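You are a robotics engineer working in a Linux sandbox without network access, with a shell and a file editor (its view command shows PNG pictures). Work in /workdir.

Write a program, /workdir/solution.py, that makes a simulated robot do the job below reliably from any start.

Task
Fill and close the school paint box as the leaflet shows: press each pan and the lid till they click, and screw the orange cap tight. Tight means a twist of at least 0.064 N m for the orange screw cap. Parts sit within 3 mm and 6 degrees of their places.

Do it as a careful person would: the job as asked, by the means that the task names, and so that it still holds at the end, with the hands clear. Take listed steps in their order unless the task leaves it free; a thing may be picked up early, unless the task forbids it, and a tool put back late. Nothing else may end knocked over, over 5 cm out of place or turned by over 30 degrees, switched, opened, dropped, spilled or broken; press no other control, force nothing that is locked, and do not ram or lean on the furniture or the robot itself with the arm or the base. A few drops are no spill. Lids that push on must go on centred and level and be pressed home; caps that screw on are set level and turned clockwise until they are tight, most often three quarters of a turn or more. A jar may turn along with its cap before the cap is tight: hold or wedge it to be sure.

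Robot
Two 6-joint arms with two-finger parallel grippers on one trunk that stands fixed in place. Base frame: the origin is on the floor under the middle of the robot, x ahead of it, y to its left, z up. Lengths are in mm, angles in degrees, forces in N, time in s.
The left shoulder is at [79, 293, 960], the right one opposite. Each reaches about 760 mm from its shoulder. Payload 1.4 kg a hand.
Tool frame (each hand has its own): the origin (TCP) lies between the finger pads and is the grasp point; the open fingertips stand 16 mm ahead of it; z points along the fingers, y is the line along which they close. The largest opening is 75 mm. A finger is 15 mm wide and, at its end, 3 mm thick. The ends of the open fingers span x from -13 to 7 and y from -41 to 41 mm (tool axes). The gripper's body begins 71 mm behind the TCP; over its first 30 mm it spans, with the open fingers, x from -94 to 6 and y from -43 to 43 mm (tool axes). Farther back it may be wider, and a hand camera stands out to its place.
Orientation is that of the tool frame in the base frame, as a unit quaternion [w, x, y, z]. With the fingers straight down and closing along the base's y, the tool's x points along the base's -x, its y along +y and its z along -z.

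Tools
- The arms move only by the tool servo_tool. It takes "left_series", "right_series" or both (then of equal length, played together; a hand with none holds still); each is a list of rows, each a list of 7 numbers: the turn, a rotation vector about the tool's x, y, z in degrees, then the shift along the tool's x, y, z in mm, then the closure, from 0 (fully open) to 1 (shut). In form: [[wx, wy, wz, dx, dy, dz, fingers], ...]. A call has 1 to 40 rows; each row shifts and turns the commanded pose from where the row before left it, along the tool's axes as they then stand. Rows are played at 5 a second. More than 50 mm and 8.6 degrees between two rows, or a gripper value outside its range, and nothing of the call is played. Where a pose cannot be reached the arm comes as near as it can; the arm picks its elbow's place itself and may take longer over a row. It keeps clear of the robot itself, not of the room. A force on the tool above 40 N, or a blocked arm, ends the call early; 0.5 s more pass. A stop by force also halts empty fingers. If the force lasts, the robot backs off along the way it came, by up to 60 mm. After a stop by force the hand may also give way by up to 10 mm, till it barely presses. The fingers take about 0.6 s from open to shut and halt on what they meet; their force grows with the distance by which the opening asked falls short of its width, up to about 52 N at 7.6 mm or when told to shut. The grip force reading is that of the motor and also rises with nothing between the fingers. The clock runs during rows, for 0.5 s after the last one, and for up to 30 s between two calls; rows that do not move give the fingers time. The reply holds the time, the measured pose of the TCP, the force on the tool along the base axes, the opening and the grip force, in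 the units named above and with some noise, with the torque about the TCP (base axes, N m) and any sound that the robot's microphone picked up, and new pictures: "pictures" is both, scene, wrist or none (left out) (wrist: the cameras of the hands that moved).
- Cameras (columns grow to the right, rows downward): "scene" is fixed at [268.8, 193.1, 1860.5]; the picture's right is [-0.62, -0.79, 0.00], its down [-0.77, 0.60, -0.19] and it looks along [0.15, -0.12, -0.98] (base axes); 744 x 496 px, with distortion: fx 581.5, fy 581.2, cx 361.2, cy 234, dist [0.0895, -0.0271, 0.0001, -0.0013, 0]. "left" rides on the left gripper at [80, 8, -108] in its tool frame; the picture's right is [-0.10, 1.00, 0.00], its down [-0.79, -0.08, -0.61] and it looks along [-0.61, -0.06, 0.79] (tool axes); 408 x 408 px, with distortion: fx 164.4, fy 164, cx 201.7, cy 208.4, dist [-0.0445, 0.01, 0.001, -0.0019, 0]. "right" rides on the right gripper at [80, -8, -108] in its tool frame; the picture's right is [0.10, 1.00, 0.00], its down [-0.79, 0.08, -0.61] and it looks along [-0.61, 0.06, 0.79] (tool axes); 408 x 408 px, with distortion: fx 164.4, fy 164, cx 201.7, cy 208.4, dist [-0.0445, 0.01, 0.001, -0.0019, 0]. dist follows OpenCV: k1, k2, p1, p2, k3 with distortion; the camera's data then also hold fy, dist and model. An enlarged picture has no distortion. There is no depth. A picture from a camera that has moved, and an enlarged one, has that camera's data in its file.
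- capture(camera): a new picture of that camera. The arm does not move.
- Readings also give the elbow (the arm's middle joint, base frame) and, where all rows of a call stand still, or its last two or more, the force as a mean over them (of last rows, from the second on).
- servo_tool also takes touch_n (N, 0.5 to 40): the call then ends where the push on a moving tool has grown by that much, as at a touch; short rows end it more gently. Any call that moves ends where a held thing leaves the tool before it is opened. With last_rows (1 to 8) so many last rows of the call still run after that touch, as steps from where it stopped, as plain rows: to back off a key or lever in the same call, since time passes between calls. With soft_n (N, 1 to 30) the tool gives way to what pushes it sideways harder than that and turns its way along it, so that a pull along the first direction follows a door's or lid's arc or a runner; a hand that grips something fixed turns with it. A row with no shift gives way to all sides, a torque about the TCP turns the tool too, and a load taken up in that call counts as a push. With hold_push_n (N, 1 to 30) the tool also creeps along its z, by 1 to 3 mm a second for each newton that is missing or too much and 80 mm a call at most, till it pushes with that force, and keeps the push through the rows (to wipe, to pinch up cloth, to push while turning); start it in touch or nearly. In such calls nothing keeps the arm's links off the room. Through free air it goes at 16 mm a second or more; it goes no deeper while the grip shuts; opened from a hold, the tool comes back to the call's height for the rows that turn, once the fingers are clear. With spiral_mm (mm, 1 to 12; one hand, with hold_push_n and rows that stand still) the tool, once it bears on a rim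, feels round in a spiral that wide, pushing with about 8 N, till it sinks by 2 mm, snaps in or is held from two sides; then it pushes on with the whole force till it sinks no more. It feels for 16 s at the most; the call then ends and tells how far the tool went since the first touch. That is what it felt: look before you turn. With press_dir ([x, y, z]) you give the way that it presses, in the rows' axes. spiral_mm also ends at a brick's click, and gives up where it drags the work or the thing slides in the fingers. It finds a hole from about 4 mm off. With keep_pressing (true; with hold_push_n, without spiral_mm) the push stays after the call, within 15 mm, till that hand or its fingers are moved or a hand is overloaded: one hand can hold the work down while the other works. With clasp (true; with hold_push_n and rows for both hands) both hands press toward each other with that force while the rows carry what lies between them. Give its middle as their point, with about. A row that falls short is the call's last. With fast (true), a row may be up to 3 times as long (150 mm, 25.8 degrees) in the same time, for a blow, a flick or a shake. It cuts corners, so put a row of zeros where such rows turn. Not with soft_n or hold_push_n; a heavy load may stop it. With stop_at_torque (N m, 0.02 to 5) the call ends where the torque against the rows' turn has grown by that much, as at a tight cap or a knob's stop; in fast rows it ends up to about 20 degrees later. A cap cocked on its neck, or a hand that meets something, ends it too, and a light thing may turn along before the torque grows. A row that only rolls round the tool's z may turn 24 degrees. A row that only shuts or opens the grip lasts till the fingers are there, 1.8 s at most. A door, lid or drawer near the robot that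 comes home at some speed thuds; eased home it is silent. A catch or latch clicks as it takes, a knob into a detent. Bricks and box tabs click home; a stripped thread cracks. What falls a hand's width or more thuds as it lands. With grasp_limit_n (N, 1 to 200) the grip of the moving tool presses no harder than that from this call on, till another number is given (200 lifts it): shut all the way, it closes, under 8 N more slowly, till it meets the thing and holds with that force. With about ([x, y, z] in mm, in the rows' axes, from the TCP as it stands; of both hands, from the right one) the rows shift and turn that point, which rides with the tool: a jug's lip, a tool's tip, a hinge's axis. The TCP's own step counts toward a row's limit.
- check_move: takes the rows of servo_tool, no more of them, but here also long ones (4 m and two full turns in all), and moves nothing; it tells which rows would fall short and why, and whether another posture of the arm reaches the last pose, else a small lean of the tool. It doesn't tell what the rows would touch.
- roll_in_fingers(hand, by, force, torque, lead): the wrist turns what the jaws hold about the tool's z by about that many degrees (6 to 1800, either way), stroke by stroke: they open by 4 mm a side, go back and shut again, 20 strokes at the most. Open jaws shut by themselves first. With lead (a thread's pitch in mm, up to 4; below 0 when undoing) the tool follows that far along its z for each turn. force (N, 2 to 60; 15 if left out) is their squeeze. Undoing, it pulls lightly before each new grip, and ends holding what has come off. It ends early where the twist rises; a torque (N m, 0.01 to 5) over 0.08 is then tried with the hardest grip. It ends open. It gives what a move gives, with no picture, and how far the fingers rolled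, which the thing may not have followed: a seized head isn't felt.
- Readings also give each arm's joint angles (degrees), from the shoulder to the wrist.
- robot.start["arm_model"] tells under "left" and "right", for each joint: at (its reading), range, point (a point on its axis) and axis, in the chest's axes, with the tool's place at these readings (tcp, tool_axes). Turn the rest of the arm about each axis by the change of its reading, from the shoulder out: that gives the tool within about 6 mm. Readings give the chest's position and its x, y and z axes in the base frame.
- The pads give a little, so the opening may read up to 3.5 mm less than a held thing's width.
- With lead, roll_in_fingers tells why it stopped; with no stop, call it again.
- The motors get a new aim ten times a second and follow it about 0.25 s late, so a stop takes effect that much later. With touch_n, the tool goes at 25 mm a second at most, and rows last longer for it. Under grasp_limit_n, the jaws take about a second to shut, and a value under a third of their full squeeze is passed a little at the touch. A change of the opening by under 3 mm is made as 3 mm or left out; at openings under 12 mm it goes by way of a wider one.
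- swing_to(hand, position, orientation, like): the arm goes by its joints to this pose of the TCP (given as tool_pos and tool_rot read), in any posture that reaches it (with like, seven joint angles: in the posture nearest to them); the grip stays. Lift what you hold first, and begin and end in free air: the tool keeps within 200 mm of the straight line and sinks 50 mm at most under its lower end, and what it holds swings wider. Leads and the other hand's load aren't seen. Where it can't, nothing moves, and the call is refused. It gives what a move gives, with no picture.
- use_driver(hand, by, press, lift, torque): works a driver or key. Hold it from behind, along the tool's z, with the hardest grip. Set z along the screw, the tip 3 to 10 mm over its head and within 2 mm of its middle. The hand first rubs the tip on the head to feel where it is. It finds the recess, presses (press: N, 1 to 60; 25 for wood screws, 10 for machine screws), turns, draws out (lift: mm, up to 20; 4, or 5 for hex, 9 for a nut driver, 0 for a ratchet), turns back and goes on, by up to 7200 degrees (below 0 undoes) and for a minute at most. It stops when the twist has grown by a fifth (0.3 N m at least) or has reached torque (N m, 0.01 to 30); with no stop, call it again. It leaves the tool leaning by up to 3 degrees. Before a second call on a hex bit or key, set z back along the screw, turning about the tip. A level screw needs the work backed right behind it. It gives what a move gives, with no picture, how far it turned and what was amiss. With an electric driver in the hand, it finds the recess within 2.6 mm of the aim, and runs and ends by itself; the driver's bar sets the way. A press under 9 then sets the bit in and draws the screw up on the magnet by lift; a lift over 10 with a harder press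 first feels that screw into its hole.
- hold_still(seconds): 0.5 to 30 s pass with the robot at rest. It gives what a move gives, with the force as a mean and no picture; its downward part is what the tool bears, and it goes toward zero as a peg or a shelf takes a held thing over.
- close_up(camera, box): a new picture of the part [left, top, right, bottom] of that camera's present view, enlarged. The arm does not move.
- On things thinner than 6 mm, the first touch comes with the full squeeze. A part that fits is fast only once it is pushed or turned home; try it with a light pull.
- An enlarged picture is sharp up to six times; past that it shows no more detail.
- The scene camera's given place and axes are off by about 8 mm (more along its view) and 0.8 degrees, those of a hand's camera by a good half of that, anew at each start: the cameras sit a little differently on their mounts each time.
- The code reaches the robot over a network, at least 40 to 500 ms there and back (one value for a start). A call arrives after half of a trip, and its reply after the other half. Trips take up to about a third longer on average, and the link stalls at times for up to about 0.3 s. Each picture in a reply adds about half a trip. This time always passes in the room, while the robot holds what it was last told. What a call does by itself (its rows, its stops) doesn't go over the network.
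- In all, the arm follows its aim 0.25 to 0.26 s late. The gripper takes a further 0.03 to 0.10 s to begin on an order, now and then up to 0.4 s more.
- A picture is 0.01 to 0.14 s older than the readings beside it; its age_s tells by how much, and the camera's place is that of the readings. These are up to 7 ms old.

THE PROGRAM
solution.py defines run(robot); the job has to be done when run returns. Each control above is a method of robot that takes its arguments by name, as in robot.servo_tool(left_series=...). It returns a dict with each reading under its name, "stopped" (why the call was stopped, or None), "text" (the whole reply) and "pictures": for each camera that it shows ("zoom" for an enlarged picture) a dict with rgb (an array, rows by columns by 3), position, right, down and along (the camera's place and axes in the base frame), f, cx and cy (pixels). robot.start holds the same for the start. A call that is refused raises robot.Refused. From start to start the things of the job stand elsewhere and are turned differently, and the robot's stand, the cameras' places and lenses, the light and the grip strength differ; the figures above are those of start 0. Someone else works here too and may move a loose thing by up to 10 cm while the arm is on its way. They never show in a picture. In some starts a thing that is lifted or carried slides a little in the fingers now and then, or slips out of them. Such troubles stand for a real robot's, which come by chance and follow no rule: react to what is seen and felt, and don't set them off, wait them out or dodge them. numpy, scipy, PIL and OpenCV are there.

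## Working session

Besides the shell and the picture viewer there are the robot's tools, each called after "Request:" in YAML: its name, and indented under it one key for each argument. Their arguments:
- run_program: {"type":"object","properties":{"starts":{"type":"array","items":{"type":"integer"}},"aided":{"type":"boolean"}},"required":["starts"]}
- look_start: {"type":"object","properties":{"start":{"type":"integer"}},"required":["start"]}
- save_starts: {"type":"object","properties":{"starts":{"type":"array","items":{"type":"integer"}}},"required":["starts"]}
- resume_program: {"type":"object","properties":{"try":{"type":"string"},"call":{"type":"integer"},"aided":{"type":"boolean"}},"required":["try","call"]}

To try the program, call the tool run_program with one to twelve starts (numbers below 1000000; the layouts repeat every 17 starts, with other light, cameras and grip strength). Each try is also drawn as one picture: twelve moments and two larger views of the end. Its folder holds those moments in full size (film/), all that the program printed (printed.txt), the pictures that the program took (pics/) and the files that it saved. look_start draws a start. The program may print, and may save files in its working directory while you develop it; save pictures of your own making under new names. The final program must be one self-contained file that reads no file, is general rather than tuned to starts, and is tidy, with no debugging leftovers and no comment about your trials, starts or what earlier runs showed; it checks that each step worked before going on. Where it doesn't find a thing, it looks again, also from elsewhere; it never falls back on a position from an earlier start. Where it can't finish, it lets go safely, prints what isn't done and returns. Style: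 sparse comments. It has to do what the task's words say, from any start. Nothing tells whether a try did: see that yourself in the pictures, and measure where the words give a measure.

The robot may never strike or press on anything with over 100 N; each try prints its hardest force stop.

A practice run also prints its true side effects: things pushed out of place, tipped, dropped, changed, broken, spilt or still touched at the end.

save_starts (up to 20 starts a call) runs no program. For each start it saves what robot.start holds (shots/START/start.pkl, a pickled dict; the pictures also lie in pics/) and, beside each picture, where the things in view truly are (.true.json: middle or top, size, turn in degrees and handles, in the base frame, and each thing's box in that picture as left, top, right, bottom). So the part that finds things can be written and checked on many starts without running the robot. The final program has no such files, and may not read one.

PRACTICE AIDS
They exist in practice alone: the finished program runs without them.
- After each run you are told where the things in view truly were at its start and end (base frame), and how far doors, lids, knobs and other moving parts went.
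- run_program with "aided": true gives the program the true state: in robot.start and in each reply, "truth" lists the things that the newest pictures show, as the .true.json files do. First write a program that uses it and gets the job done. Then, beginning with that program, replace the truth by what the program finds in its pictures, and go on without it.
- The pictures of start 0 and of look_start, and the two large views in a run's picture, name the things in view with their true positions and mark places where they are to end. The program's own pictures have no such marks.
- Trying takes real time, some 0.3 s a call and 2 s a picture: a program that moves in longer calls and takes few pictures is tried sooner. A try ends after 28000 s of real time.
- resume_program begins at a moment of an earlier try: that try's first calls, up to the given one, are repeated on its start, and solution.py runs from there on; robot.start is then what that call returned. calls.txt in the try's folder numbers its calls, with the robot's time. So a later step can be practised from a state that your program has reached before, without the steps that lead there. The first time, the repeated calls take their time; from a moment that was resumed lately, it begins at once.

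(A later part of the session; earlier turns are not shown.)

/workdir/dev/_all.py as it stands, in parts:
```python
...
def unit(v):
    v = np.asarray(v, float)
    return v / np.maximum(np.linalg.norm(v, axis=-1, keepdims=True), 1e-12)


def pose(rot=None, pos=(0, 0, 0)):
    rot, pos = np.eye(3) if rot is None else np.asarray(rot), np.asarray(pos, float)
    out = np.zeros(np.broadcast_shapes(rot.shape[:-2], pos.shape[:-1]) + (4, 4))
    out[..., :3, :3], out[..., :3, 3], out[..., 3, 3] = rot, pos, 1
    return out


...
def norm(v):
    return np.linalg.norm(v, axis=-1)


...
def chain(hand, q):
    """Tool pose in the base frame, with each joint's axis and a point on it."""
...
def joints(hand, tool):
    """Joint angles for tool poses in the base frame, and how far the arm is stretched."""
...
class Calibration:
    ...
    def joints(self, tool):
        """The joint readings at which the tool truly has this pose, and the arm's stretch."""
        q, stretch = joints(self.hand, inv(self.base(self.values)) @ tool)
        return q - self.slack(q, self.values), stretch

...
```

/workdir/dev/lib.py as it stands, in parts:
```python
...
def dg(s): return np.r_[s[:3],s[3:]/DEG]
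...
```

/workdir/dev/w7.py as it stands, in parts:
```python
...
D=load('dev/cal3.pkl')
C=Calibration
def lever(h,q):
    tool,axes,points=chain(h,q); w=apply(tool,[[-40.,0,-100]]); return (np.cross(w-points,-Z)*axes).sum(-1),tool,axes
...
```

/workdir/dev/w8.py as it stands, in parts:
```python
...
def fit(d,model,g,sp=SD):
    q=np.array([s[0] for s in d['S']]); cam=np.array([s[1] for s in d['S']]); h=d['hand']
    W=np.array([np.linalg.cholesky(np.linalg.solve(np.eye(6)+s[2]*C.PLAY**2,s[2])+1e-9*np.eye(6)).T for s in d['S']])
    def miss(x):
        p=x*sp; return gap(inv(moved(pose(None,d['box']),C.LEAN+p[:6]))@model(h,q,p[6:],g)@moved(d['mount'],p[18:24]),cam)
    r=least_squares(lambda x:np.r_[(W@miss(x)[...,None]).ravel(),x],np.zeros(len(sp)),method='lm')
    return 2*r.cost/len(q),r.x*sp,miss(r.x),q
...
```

```bash
cd /workdir && cat > dev/w9.py <<'E'
from w8 import *
for k in (4,17):
    d=D[k]; r=fit(D[k+1 if k==4 else k],mD,(1,1,0)); B=pose(rot(Z,r[1][5]),d['box']); print(d['n'],d['hand'])
    rows=[]
    for q,cam,_,i,w in d['S']:
        T=B@cam@inv(d['mount']); qt,st=joints(d['hand'],T); R=chain(d['hand'],q)[0]; a=rot(Z,-q[0]); g=dg(gap(R,T))
        rows.append((joints(d['hand'],R)[1],i,q/DEG,(qt-q)/DEG,st,a@g[:3],a@g[3:]))
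    rows.sort(key=lambda r:r[0])
    for r in rows[::1 if k==4 else 3]: print(r[1],'q',r[2].round(),'dq',r[3],'st',r[0].round(),r[4].round(),'e',r[5],r[6])
E
python dev/w9.py
```

```text
2 left
105 q [-17.  30. 128. -12.   8. -11.] dq [-0.6 -4.3  5.6 -7.3  0.2 -3.2] st 282.0 260.0 e [ 1.2 -6.2 17.5] [-1.8 -6.4  2.1]
155 q [-17.  31. 123.  -4.   9. -12.] dq [-0.7 -4.6  6.1 -7.5  0.7 -3.5] st 299.0 276.0 e [ 0.4 -5.8 16.1] [-1.3 -6.5  2.6]
103 q [-16.  40. 105.   5.   7. -12.] dq [-0.8 -4.7  6.9 -7.9  0.6 -3.5] st 360.0 337.0 e [-0.4 -7.  15.9] [-1.4 -6.2  2.5]
153 q [-17.  42. 100.  12.   8. -12.] dq [-0.7 -4.8  7.1 -8.   0.6 -3.5] st 376.0 354.0 e [ 0.5 -6.2 14.2] [-1.1 -6.2  2.6]
16 q [ 19.  31.  86.  72. -22. -82.] dq [ 1.1 -4.7  5.8 -6.8  0.8 -1.4] st 417.0 401.0 e [3.1 8.6 1.1] [ 0.9 -5.1  2.3]
20 q [ -4.  32.  86.  68. -24. -91.] dq [-0.  -5.7  7.5 -8.   1.  -3. ] st 417.0 396.0 e [-0.2  2.3  2.5] [ 1.1 -5.   2.7]
18 q [  23.   38.   85.   51.  -29. -110.] dq [ 1.  -4.6  6.5 -7.2  0.4 -1.6] st 419.0 401.0 e [1.4 9.1 7.9] [ 0.2 -4.6  2.5]
101 q [-17.  51.  82.  19.   7. -12.] dq [-0.9 -5.3  8.6 -8.9  0.6 -3.5] st 427.0 404.0 e [-0.7 -9.4 14.6] [-1.3 -6.   2.3]
151 q [-17.  52.  78.  27.   7. -12.] dq [-0.9 -5.6  9.  -9.   0.7 -3.5] st 438.0 415.0 e [-0.2 -8.8 12.9] [-0.9 -6.   2.5]
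6 q [-19.  34.  69.  65. -11.  27.] dq [-1.1 -5.8  7.7 -7.4  1.3 -3.6] st 457.0 440.0 e [-1.1 -6.7  7.3] [ 0.3 -4.9  2.6]
22 q [  11.   38.   66.   72.  -29. -108.] dq [ 0.4 -6.2  8.7 -8.3  0.8 -2.3] st 463.0 445.0 e [-1.1  5.3  7.5] [ 0.5 -4.7  2.5]
121 q [-18.  63.  62.  24.  10. -10.] dq [ -0.7  -6.6  11.7 -10.5   0.8  -3.4] st 472.0 448.0 e [-2.6 -7.3 15.1] [-1.3 -6.   2.5]
115 q [-18.  62.  61.  27.   9. -11.] dq [ -0.7  -6.7  11.8 -10.5   0.8  -3.4] st 474.0 450.0 e [-2.4 -6.9 14.3] [-1.2 -6.   2.6]
99 q [-17.  62.  60.  31.   8. -11.] dq [ -1.   -7.2  12.7 -11.    0.9  -3.6] st 474.0 449.0 e [-3.3 -9.5 14. ] [-1.1 -6.   2.6]
149 q [-17.  62.  59.  36.   7. -12.] dq [ -0.8  -6.9  12.1 -10.7   0.7  -3.5] st 476.0 453.0 e [-1.2 -7.9 11.9] [-1.  -5.9  2.6]
113 q [-18.  65.  55.  31.   9. -11.] dq [ -0.7  -7.5  13.4 -11.4   0.7  -3.4] st 483.0 459.0 e [-3.1 -7.8 14.2] [-1.2 -5.9  2.5]
97 q [-17.  65.  54.  34.   8. -11.] dq [ -0.9  -8.   14.4 -11.9   0.8  -3.5] st 484.0 458.0 e [-4.1 -9.6 13.6] [-1.1 -6.   2.5]
93 q [-17.  67.  49.  37.   8. -11.] dq [ -0.9  -8.8  16.  -12.7   0.9  -3.5] st 492.0 465.0 e [-4.5 -9.2 13.2] [-0.9 -6.   2.6]
107 q [-17.  67.  44.  44.   7. -11.] dq [ -0.8  -9.2  16.4 -13.    0.8  -3.4] st 498.0 474.0 e [-1.1 -8.3 14.1] [-0.9 -6.3  2.6]
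109 q [-17.  70.  42.  44.   8. -11.] dq [ -0.9 -10.3  19.2 -14.3   0.8  -3.4] st 501.0 473.0 e [-5.7 -8.7 11.6] [-0.9 -5.9  2.5]
83 q [-17.  69.  41.  48.   7. -12.] dq [ -0.7 -10.6  19.3 -14.4   0.8  -3.4] st 502.0 475.0 e [-4.5 -6.9 12. ] [-0.8 -6.1  2.7]
4 q [ -14.   61.   40.   73.  -22. -105.] dq [ -0.7 -10.4  15.  -13.9   1.3  -3.6] st 502.0 483.0 e [ 8.9 -2.4 25.5] [ 0.6 -8.   2.8]
143 q [-17.  72.  39.  48.   7. -12.] dq [ -0.8 -11.3  21.2 -15.3   0.8  -3.4] st 504.0 475.0 e [-6.6 -8.1 10.7] [-0.7 -5.9  2.6]
7 q [-21.  65.  38.  60. -31.  52.] dq [ -0.7 -10.4  15.8 -13.4   1.6  -3.3] st 505.0 486.0 e [ 4.9 -4.3 24.4] [ 0.4 -6.3  2.5]
85 q [-17.  74.  33.  49.   7. -12.] dq [ -0.7 -14.4  27.6 -18.6   0.8  -3.4] st 509.0 473.0 e [-13.2  -6.8  10.4] [-0.8 -5.9  2.7]
145 q [-17.  76.  30.  51.   7. -12.] dq [ -0.7 -16.5  31.8 -20.8   0.7  -3.4] st 511.0 471.0 e [-17.4  -7.5   9.9] [-0.8 -5.9  2.7]
87 q [-17.  78.  27.  51.   8. -11.] dq [ -0.7 -17.9  34.5 -22.1   0.8  -3.4] st 513.0 472.0 e [-17.9  -7.4  11.6] [-0.9 -6.   2.6]
89 q [-17.  82.  19.  55.   8. -11.] dq [ -0.6 -23.6  46.3 -28.    0.8  -3.4] st 516.0 465.0 e [-29.2  -6.4   9.9] [-0.9 -5.8  2.7]
177 q [-17.  83.  18.  51.   8. -11.] dq [ -0.9 -25.1  49.7 -30.    0.7  -3.5] st 516.0 459.0 e [-34.   -9.   11.1] [-1.2 -6.   2.5]
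30 right
273 q [  2.  17. 101.  67.  15. -85.] dq [ 0.9 -5.7  6.1 -6.6 -0.4 -0.9] st 374.0 355.0 e [1.6 3.5 3.4] [-0.3 -6.5  1.7]
218 q [20. 40. 93. 31. -8. 20.] dq [ 1.6 -4.6  6.9 -7.7 -0.8 -0.3] st 397.0 376.0 e [0.9 9.5 8.2] [-0.8 -5.4  1.6]
28 q [-22.  29.  90.  76.  22.  69.] dq [-0.9 -5.5  7.2 -7.6 -0.4 -2.7] st 407.0 386.0 e [-4.3 -6.5 -2.8] [ 0.1 -6.8  1.7]
303 q [19. 34. 83. 68. 23. 96.] dq [ 1.6 -5.7  7.9 -9.  -0.8  0.2] st 426.0 405.0 e [-2.8  9.2  2.7] [-0.7 -6.7  1.5]
11 q [ 14.  29.  73.  68.  17. -42.] dq [ 1.4 -6.   7.8 -7.9 -1.  -0.3] st 448.0 430.0 e [1.1 6.7 6.5] [-1.  -6.3  1.4]
305 q [  2.  47.  70.  58.  29. 112.] dq [ 0.7 -6.5 10.3 -9.8 -0.8 -0.9] st 455.0 431.0 e [-7.2  4.   7.3] [-0.9 -6.4  1.3]
351 q [ 10.  59.  60.  65.   5. 102.] dq [  0.8  -7.2  12.7 -11.6  -0.4  -0.7] st 475.0 449.0 e [-2.9  5.6  4.1] [-0.4 -6.1  1.6]
114 q [ 31.  64.  56.  33. -17.  28.] dq [  1.6  -6.2  11.1 -10.1  -1.6  -0.2] st 481.0 460.0 e [-0.6 11.6 12.6] [-1.4 -5.1  1. ]
312 q [-24.  52.  54.  75.  30.  99.] dq [ -0.8  -7.3  12.6 -10.3  -0.2  -2.8] st 484.0 461.0 e [-7.8 -6.6  2.2] [-0.3 -6.3  1.6]
76 q [ 37.  64.  53.  30. -25.  31.] dq [ 1.8 -5.5 10.  -9.2 -1.9 -0.2] st 486.0 469.0 e [ 0.1 13.5 13.2] [-1.6 -4.6  0.9]
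89 q [ 37.  68.  51.  30. -23.  30.] dq [ 1.9 -5.8 10.8 -9.6 -1.9 -0.1] st 490.0 472.0 e [ 0.  14.5 12.6] [-1.6 -4.6  0.9]
100 q [ 34.  65.  49.  38. -20.  29.] dq [  1.8  -6.6  12.  -10.2  -1.8  -0.1] st 493.0 474.0 e [-0.5 12.8 11.9] [-1.6 -4.8  0.9]
```

```bash
cd /workdir && cat > dev/w10.py <<'E'
from w7 import *
LEN=UPPER_ARM+FOREARM
def mE(h,q,p,g):
    lv,tool,axes=lever(h,q); d=C.DROOP+p[:6]+(C.SAG+p[6:12])*lv
    T=chain(h,q+d)[0]; pts=chain(h,q)[2]; arm=pts[:,3]-pts[:,1]; u=np.maximum(LEN-norm(arm),0)
    t=g[0]*(p[3]/DEG+g[2])*(np.cos(q[:,0]) if g[3] else 1)
    T[:,:3,3]-=unit(arm)*(t**2/4/(u+g[1]))[:,None]; return T
for d in D:
    if d['n']==2 and d['hand']=='left': d['S']=[s for s in d['S'] if s[3] not in(4,7,89,177)]
if __name__=='__main__':
  for g in ((0,1,0,0),(3,1,0,0),(4,1,0,0),(4,1,0,1),(4,1,.7,0),(4,1,-.7,0),(5,3,0,0),(5,3,0,1)):
    R=[fit(d,mE,g) for d in D]; c=np.array([r[0] for r in R])
    print(g,c[[1,4,5,7,17,18,19]],c.mean().round(2),'off',R[4][1][6:12]/DEG)
  R=[fit(d,mE,(4,1,0,0)) for d in D]; V=np.array([r[1] for r in R])
  np.set_printoptions(precision=2)
  print('mean',dg(V[:,:6].mean(0)),V[:,6:12].mean(0)/DEG,V[:,12:18].mean(0)/DEG*100,'\nstd',dg(V[:,:6].std(0)),V[:,6:12].std(0)/DEG,V[:,12:18].std(0)/DEG*100)
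E
time python dev/w10.py
```

```text
(0, 1, 0, 0) [ 5.2 27.   3.1  4.8  3.5  3.8  7. ] 3.82 off [-0.   2.  -3.7 -3.8  1.4 -2.9]
(3, 1, 0, 0) [3.6 5.9 2.5 2.3 2.2 3.4 5.4] 2.58 off [ 0.1  0.3  0.5 -6.5  1.  -3.3]
(4, 1, 0, 0) [3.3 6.4 3.  2.8 2.2 3.5 4.7] 2.6 off [ 0.1 -0.2 -0.5 -5.   1.1 -3.3]
(4, 1, 0, 1) [3.2 6.1 2.7 2.4 2.  3.  4.8] 2.52 off [ 0.1 -0.1 -0.4 -5.2  1.1 -3.3]
(4, 1, 0.7, 0) [3.2 5.8 2.6 2.4 2.1 3.8 4.4] 2.53 off [ 0.1  0.  -0.1 -5.7  1.  -3.3]
(4, 1, -0.7, 0) [3.5 7.7 3.8 3.5 2.6 3.4 5.2] 2.79 off [ 0.1 -0.3 -1.  -4.3  1.1 -3.2]
(5, 3, 0, 0) [3.3 6.2 3.4 3.7 2.8 3.7 4.5] 2.67 off [ 0.1 -0.4 -0.4 -4.8  1.  -3.3]
(5, 3, 0, 1) [3.1 5.8 3.  2.9 2.4 3.  4.4] 2.54 off [ 0.1 -0.4 -0.2 -5.1  1.  -3.3]
mean [-1.99 -0.91 -4.03  0.01  0.15 -0.07] [ 0.01  0.33 -0.06 -0.17 -0.36  0.37] [ 0.   -0.01  0.    0.01  0.   -0.  ] 
std [11.86  4.97  2.15  0.2   0.2   0.41] [0.04 0.27 0.27 2.7  1.53 2.15] [0.   0.02 0.01 0.04 0.03 0.  ]
real	0m26.866s
user	0m26.999s
sys	0m0.056s
```

```bash
cd /workdir && wc -l src/*.py && cat src/00_head.py src/10_geom.py src/15_calib.py src/20_view.py
```

```text
    28 src/00_head.py
   127 src/10_geom.py
    95 src/15_calib.py
   165 src/20_view.py
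    40 src/25_hand.py
    57 src/30_box.py
    57 src/35_terrain.py
   209 src/40_shapes.py
   132 src/45_search.py
   147 src/46_spot.py
   253 src/50_arm.py
    97 src/55_grasp.py
    16 src/57_steps.py
    90 src/58_plan.py
   231 src/60_bench.py
   313 src/70_job.py
  2057 total
"""Fill and close the school paint box.

All work is done in the box's frame: the origin lies under the middle of the box on the
board, x points away from the robot, y to its left. Poses are 4 x 4 matrices, in mm.
"""
import collections
import contextlib
import functools
import itertools

import cv2
import numpy as np
from scipy import ndimage
from scipy.optimize import linear_sum_assignment
from scipy.spatial.transform import Rotation

X, Y, Z = np.eye(3)
DEG = np.pi / 180
HANDS = ("left", "right")
SIDE = {"left": 1, "right": -1}


class Failure(Exception):
    """The job cannot be carried on."""


class Setback(Exception):
    """A step went wrong, but can be tried again."""


# ---------------------------------------------------------------- geometry

def unit(v):
    v = np.asarray(v, float)
    return v / np.maximum(np.linalg.norm(v, axis=-1, keepdims=True), 1e-12)


def pose(rot=None, pos=(0, 0, 0)):
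    rot, pos = np.eye(3) if rot is None else np.asarray(rot), np.asarray(pos, float)
    out = np.zeros(np.broadcast_shapes(rot.shape[:-2], pos.shape[:-1]) + (4, 4))
    out[..., :3, :3], out[..., :3, 3], out[..., 3, 3] = rot, pos, 1
    return out


def rot(axis, angle):
    """Rotation matrices about one axis, by angles in radians."""
    k = np.cross(np.eye(3), unit(axis))
    a = np.asarray(angle, float)[..., None, None]
    return np.eye(3) + np.sin(a) * k + (1 - np.cos(a)) * (k @ k)


def exp(vec):
    return cv2.Rodrigues(np.asarray(vec, float))[0]


def log(mat):
    return Rotation.from_matrix(mat[..., :3, :3]).as_rotvec()


def inv(t):
    r = np.swapaxes(t[..., :3, :3], -1, -2)
    return pose(r, -(r @ t[..., :3, 3:])[..., 0])


def apply(t, pts):
    return np.asarray(pts, float) @ np.swapaxes(t[..., :3, :3], -1, -2) + t[..., None, :3, 3]


def moved(t, step):
    """The pose shifted by step[:3] and turned about its own origin by step[3:], in outer axes."""
    step = np.r_[step, np.zeros(6 - len(step))]
    return pose(exp(step[3:]) @ t[:3, :3], t[:3, 3] + step[:3])


def raised(t, height):
    return moved(t, height * Z)


def gap(a, b):
    """The step that moves pose a to pose b."""
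    turn = b[..., :3, :3] @ np.swapaxes(a[..., :3, :3], -1, -2)
    return np.concatenate([b[..., :3, 3] - a[..., :3, 3], log(turn)], -1)


def norm(v):
    return np.linalg.norm(v, axis=-1)


def sigmas(mm, degrees):
    return np.r_[np.broadcast_to(mm, 3), np.broadcast_to(degrees, 3) * DEG]


def corners(lo, hi):
    return np.array(list(itertools.product(*zip(lo, hi))), float)


# ---------------------------------------------------------------- arm kinematics

DOWN = np.diag([-1.0, 1.0, -1.0])
UPPER_ARM, FOREARM, ELBOW_BEND, WRIST = 264.0, np.hypot(245, 60), np.arctan2(60, 245), 74.0
TOOL_OFFSET = np.array([44.0, 0, 166.3])


def arm_root(hand):
    return np.array([60.0, 300.0 * SIDE[hand], 960.0])


def facing(yaw, tilt):
    """Fingers down, then leaned forward by tilt and turned by yaw (degrees)."""
    return rot(Z, np.multiply(yaw, DEG)) @ rot(Y, np.multiply(tilt, -DEG)) @ DOWN


def chain(hand, q):
    """Tool pose in the base frame, with each joint's axis and a point on it."""
    q = np.moveaxis(np.asarray(q, float), -1, 0)
    spin = rot(Z, q[0])
    out, across = spin[..., 0], spin[..., 1]

    def link(length, from_up):
        return length * (np.sin(from_up)[..., None] * out + np.cos(from_up)[..., None] * Z)

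    shoulder = arm_root(hand) + 20 * out
    elbow = shoulder + link(UPPER_ARM, q[1])
    wrist = elbow + link(FOREARM, q[1] + q[2] - ELBOW_BEND)
    centre = wrist + link(WRIST, q[1] + q[2] + q[3])
    pitched = spin @ rot(Y, q[1] + q[2] + q[3] - np.pi)
    turn = pitched @ rot(X, q[4]) @ DOWN @ rot(Z, q[5])
    axes = np.stack([Z + 0 * out, across, across, across, pitched[..., 0], turn[..., 2]], -2)
    points = np.stack([shoulder - 20 * out, shoulder, elbow, wrist, centre, centre], -2)
    return pose(turn, centre + turn @ TOOL_OFFSET), axes, points


def jacobian(hand, q):
    tool, axes, points = chain(hand, q)
    lever = np.cross(axes, tool[..., None, :3, 3] - points)
    return np.swapaxes(np.concatenate([lever, axes], -1), -1, -2)


def joints(hand, tool):
    """Joint angles for tool poses in the base frame, and how far the arm is stretched."""
    turn = tool[..., :3, :3]
    w = tool[..., :3, 3] - turn @ TOOL_OFFSET - arm_root(hand)
    spin = np.arctan2(w[..., 1], w[..., 0])
    local = rot(Z, -spin) @ turn
    pitch = np.arctan2(local[..., 0, 2], -local[..., 2, 2])
    sway = np.arcsin(np.clip(local[..., 1, 2], -1, 1))
    ahead = np.cos(pitch)[..., None] * local[..., 0, :] + np.sin(pitch)[..., None] * local[..., 2, :]
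    roll = np.arctan2(ahead[..., 1], -ahead[..., 0])
    r = np.hypot(w[..., 0], w[..., 1]) - 20 - WRIST * np.sin(pitch)
    h = w[..., 2] + WRIST * np.cos(pitch)
    stretch = np.hypot(r, h)
    bend = np.arccos(np.clip((stretch ** 2 - UPPER_ARM ** 2 - FOREARM ** 2) / (2 * UPPER_ARM * FOREARM), -1, 1))
    lift = np.arctan2(r, h) - np.arctan2(FOREARM * np.sin(bend), UPPER_ARM + FOREARM * np.cos(bend))
    elbow = bend + ELBOW_BEND
    return np.stack([spin, lift, elbow, np.pi - lift - elbow - pitch, sway, roll], -1), stretch


# ---------------------------------------------------------------- self-calibration

class Calibration:
    """Where an arm's tool and camera truly are in the box's frame, learnt from what the camera sees.

    The unknowns are the box's pose, the joints' offsets, their sag and the camera's seat.
    For fine work in one posture, a patch takes up what they leave unexplained.
    """

    SPREAD = np.r_[sigmas((30, 30, 15), (0.3, 0.3, 2)), np.multiply((0.4, 0.5, 0.5, 3, 3, 3), DEG),
                   np.multiply((0, 0.05, 0.05, 0.1, 0.1, 0), DEG / 100) + 1e-9, sigmas(4, 0.6)]
    DROOP = np.multiply((0, -0.75, 0.5, 0, 0, 0), DEG)
    SAG = np.multiply((0, 0.17, -0.1, 0.52, 0.61, 0), DEG / 100)
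    LEAN = np.multiply((0, 0, 0, 0, 0.6, 0), DEG)
    PLAY = sigmas(0.8, 0.13)

    def __init__(self, hand, box, seat):
        self.hand, self.box, self.seat = hand, box, seat
        self.values, self.spread = np.zeros(24), np.diag(self.SPREAD ** 2)
        self.sightings, self.seat_info = [], np.zeros((6, 6))
        self.seat_sum, self.patch = np.zeros(6), np.eye(4)

    def slack(self, q, values):
        tool, axes, points = chain(self.hand, q)
        weight = apply(tool, [[-40.0, 0, -100]])
        lever = (np.cross(weight - points, -Z) * axes).sum(-1)
        return self.DROOP + values[6:12] + (self.SAG + values[12:18]) * lever

    def base(self, values):
        return self.patch @ inv(moved(self.box, self.LEAN + values[:6]))

    def tool(self, q, values=None):
        values = self.values if values is None else values
        return self.base(values) @ chain(self.hand, q + self.slack(q, values))[0]

    def mount(self, values=None):
        return moved(self.seat, (self.values if values is None else values)[18:])

    def camera(self, q, values=None):
        return self.tool(q, values) @ self.mount(values)

    def joints(self, tool):
        """The joint readings at which the tool truly has this pose, and the arm's stretch."""
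        q, stretch = joints(self.hand, inv(self.base(self.values)) @ tool)
        return q - self.slack(q, self.values), stretch

    def slopes(self, q):
        here = self.camera(q)
        return np.stack([gap(here, self.camera(q, self.values + 1e-5 * e)) / 1e-5 for e in np.eye(24)], -1)

    def doubt(self, q):
        """Covariance of the camera's pose at these joint readings."""
        slopes = self.slopes(q)
        return slopes @ self.spread @ slopes.T + np.diag(self.PLAY ** 2)

    def pin(self, q, camera):
        self.patch = camera @ inv(self.camera(q)) @ self.patch

    def unpin(self):
        self.patch = np.eye(4)

    def add_camera(self, q, camera, info):
        self.sightings.append((q, camera, np.linalg.solve(np.eye(6) + info * self.PLAY ** 2, info)))
        self.solve()

    def add_mount(self, mount, info):
        self.seat_info = self.seat_info + info
        self.seat_sum = self.seat_sum + info @ gap(self.seat, mount)
        self.solve()

    def solve(self):
        self.unpin()
        for _ in range(2 if len(self.sightings) < 8 else 1):
            info, pull = np.diag(self.SPREAD ** -2.0), -self.values / self.SPREAD ** 2
            info[18:, 18:] += self.seat_info
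            pull[18:] += self.seat_sum - self.seat_info @ self.values[18:]
            if self.sightings:
                q, seen, trust = map(np.array, zip(*self.sightings))
                slopes, miss = self.slopes(q), gap(self.camera(q), seen)
                if len(q) > 4:
                    trust = trust / (1 + np.einsum("ni,nij,nj->n", miss, trust, miss) / 30)[:, None, None]
                info += np.einsum("nia,nij,njb->ab", slopes, trust, slopes, optimize=True)
                pull += np.einsum("nia,nij,nj->a", slopes, trust, miss)
            scale = np.outer(self.SPREAD, self.SPREAD)
            self.spread = np.linalg.inv(info * scale) * scale
            self.values = self.values + self.spread @ pull


def carry_over(frm, to):
    """Turns a small step of a rigid thing, given at one point, into its step at another point."""
    out = np.eye(6)
    out[:3, 3:] = np.cross(np.eye(3), to - frm).T
    return out


# ---------------------------------------------------------------- pictures and edge fitting

class View:
    """An undistorted picture, the pose of its camera in a frame, and what is known to block the sight."""

    def __init__(self, pic, cam):
        self.rgb = cv2.GaussianBlur(pic["rgb"].astype(np.float32), (0, 0), 0.8)
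        self.f, self.centre = pic["f"], np.array([pic["cx"], pic["cy"]]) - 0.5
        self.cam, self.frame = cam, np.eye(4)
        self.clear = np.zeros(self.rgb.shape[:2], np.float32)
        self.clear[2:-2, 2:-2] = 1
        self.grain = max(0.4, 1.1 * float(np.median(abs(self.rgb[2::3, ::3] - self.rgb[:-2:3, ::3]))))

    @property
    def eye(self):
        return self.cam[:3, 3]

    def pixels(self, pts):
        local = (np.asarray(pts, float) - self.eye) @ self.cam[:3, :3]
        depth = np.maximum(local[..., 2], 1.0)
        return local[..., :2] / depth[..., None] * self.f + self.centre, depth

    def rays(self, uv):
        flat = (np.asarray(uv, float) - self.centre) / self.f
        return unit(np.concatenate([flat, np.ones_like(flat[..., :1])], -1) @ self.cam[:3, :3].T)

    def on_plane(self, uv, height):
        rays = self.rays(uv)
        return self.eye + rays * (height - self.eye[2]) / rays[..., 2:]

    @staticmethod
    def sample(image, uv):
        grid = np.clip(uv, -9, 9999).astype(np.float32).reshape(len(uv), -1, 2)
        return cv2.remap(image, grid, None, cv2.INTER_LINEAR).reshape(uv.shape[:-1] + image.shape[2:])

    def block(self, pts, margin):
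        """Marks the convex hull of the points as hiding what lies behind it."""
        uv, depth = self.pixels(pts)
        hull = cv2.convexHull(np.clip(uv, -5000, 5000).round().astype(np.int32))
        cv2.fillConvexPoly(self.clear, hull, 0)
        cv2.polylines(self.clear, [hull], True, 0, int(min(2 * margin * self.f / depth.mean(), 60)) + 1)

    def block_fingers(self, tool, opening, margin=1.0):
        for finger in apply(tool, finger_sections(opening)):
            for a, b in zip(finger, finger[1:]):
                self.block(np.r_[a, b], margin)
        self.block(apply(tool, corners((-100, -50, -120), (8, 50, -55))), margin)


class Edges:
    """Points on a model's edges, each with the edge's direction and the side that faces outward.

    sign tells what the inner side looks like: 1 brighter, -1 darker, 2 bluer, 0 just different.
    blur is how far (mm) the step may lie from the point.
    """

    TINTS = np.array([[0, 0, 0], [1, 1, 1], [-4.5, 0.9, 3.3], [-1, -1, -1]]) / 3
    FIELDS = ("points", "along", "out", "sign", "blur")

    def __init__(self, points, along, out, sign=0, blur=0.12):
        self.points = np.asarray(points, float).reshape(-1, 3)
        self.along, self.out = (np.broadcast_to(v, self.points.shape) for v in (along, out))
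        self.sign, self.blur = (np.broadcast_to(v, len(self.points)) for v in (sign, blur))

    def __len__(self):
        return len(self.points)

    def __getitem__(self, keep):
        return Edges(*(getattr(self, k)[keep] for k in self.FIELDS))

    def placed(self, t):
        return Edges(apply(t, self.points), self.along @ t[:3, :3].T, self.out @ t[:3, :3].T, self.sign, self.blur)

    @staticmethod
    def join(parts):
        return Edges(*(np.concatenate([getattr(p, k) for p in parts]) for k in Edges.FIELDS))

    @staticmethod
    def line(a, b, out, sign=0, step=3.0):
        a, b = np.asarray(a, float), np.asarray(b, float)
        n = max(1, round(float(norm(b - a)) / step))
        return Edges(a + np.outer((np.arange(n) + 0.5) / n, b - a), unit(b - a), out, sign)

    @staticmethod
    def rectangle(centre, size, sign=0, step=3.0, trim=1.0):
        sides = [(s * d * size[i] / 2, e * (size[1 - i] / 2 - trim), s * d)
                 for i, (d, e) in enumerate(((X, Y), (Y, X))) for s in (-1, 1)]
        return Edges.join([Edges.line(centre + mid - half, centre + mid + half, out, sign, step)
                           for mid, half, out in sides])


def find_steps(view, edges, reach):
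    """Looks across each edge for the best step in the picture, within reach (mm).

    Returns the edges in sight, their normals in the picture, the steps' pixels and their strength.
    """
    uv, depth = view.pixels(edges.points)
    keep = (view.sample(view.clear, uv) > 0.99) & (depth > 20) if len(edges) else np.zeros(0, bool)
    edges, uv, depth = edges[keep], uv[keep], depth[keep]
    if not len(edges):
        return edges, uv, uv, depth
    run = view.pixels(edges.points + 0.1 * edges.along)[0] - uv
    normal = unit(run) @ [[0, 1], [-1, 0]]
    normal *= np.sign(((view.pixels(edges.points + 0.1 * edges.out)[0] - uv) * normal).sum(1))[:, None]
    pitch = np.maximum(reach * view.f / depth, 2.5) / 12
    spots = uv[:, None] + (pitch[:, None] * np.arange(-12, 13))[..., None] * normal[:, None]
    half = np.maximum(pitch, 1.0)[:, None, None] * normal[:, None]
    slope = sum(view.sample(view.rgb, spots + k * run[:, None] - half) -
                view.sample(view.rgb, spots + k * run[:, None] + half) for k in (-7, 0, 7)) / 3
    sign = edges.sign.astype(int)[:, None]
    strength = np.where(sign == 0, norm(slope) / 1.5, (slope * Edges.TINTS[sign]).sum(-1))
    strength *= np.minimum(view.sample(view.clear, spots - 2 * half), view.sample(view.clear, spots + 2 * half)) > 0.99
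    peak = (strength[:, 1:-1] >= strength[:, :-2]) & (strength[:, 1:-1] > strength[:, 2:])
    best = np.argmax(peak * strength[:, 1:-1] * np.exp(-np.linspace(-1, 1, 23) ** 2), 1) + 1
    rows = np.arange(len(best))
    a, b, c = (strength[rows, best + k] for k in (-1, 0, 1))
    offset = best - 12 + np.clip(0.5 * (c - a) / np.maximum(2 * b - a - c, 1e-6), -0.5, 0.5)
    return edges, normal, uv + (offset * pitch)[:, None] * normal, np.maximum(b, 0) * peak[rows, best - 1]


class Fit:
    """A model's pose found from its edges in some views, held near a prior pose.

    model(view, pose) gives the edges in sight, in the model's own frame. Each view may be off
    sideways by about slack. info is the pictures' information matrix, support the number of edge
    points that were found where the pose puts them, and share their part of all points in sight.
    """

    def __init__(self, model, views, start, spread, reaches, prior=None, slack=1e-3, shifts=None):
        self.pose, self.shifts = start, np.zeros((len(views), 2)) if shifts is None else shifts
        prior = start if prior is None else prior
        hold = np.eye(6 + self.shifts.size) / slack ** 2
        hold[:6, :6] = np.diag(spread ** -2.0) if np.ndim(spread) == 1 else np.linalg.inv(spread)
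        for reach in reaches:
            found = [find_steps(v, model(v, self.pose).placed(self.seen_by(v, k)), reach) for k, v in enumerate(views)]
            local = [apply(inv(self.seen_by(v, k)), found[k][0].points) for k, v in enumerate(views)]
            trust = np.concatenate([f[3] ** 2 / (f[3] ** 2 + (3.5 * v.grain) ** 2) for f, v in zip(found, views)])
            for tolerance in (0.6 * reach, 0.3 * reach):
                parts = [self.linearise(v, k, local[k], found[k]) for k, v in enumerate(views)]
                miss, slopes, noise = (np.concatenate(x) for x in zip(*parts))
                weight = trust / (1 + (miss / np.maximum(tolerance, noise)) ** 2) ** 2 / noise ** 2 / 8
                info = slopes.T * weight @ slopes
                pull = slopes.T @ (weight * miss) + hold @ np.r_[gap(self.pose, prior), -self.shifts.ravel()]
                step = np.linalg.solve(info + hold, pull)
                self.pose, self.shifts = moved(self.pose, step[:6]), self.shifts + step[6:].reshape(-1, 2)
        self.info, self.spread = info[:6, :6], np.linalg.inv(info + hold)[:6, :6]
        self.support = float((trust / (1 + ((miss - slopes @ step) / (2 * noise)) ** 4)).sum())
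        self.count = len(trust)
        self.share, self.merit = self.support / max(self.count, 1), self.support - 0.4 * self.count

    def seen_by(self, view, k):
        return pose(self.pose[:3, :3], self.pose[:3, 3] + view.cam[:3, :2] @ self.shifts[k])

    def linearise(self, view, k, local, found):
        edges, normal, target, _ = found
        place = self.seen_by(view, k)
        points = apply(place, local)
        uv, depth = view.pixels(points)
        push = np.c_[normal, -((uv - view.centre) * normal).sum(1) / view.f] @ view.cam[:3, :3].T
        slopes = np.c_[push, np.cross(points - place[:3, 3], push), np.zeros((len(uv), self.shifts.size))]
        slopes[:, 6 + 2 * k:8 + 2 * k] = normal
        scale = depth / view.f
        return ((target - uv) * normal).sum(1) * scale, slopes, np.hypot(edges.blur, 0.5 * scale)
```

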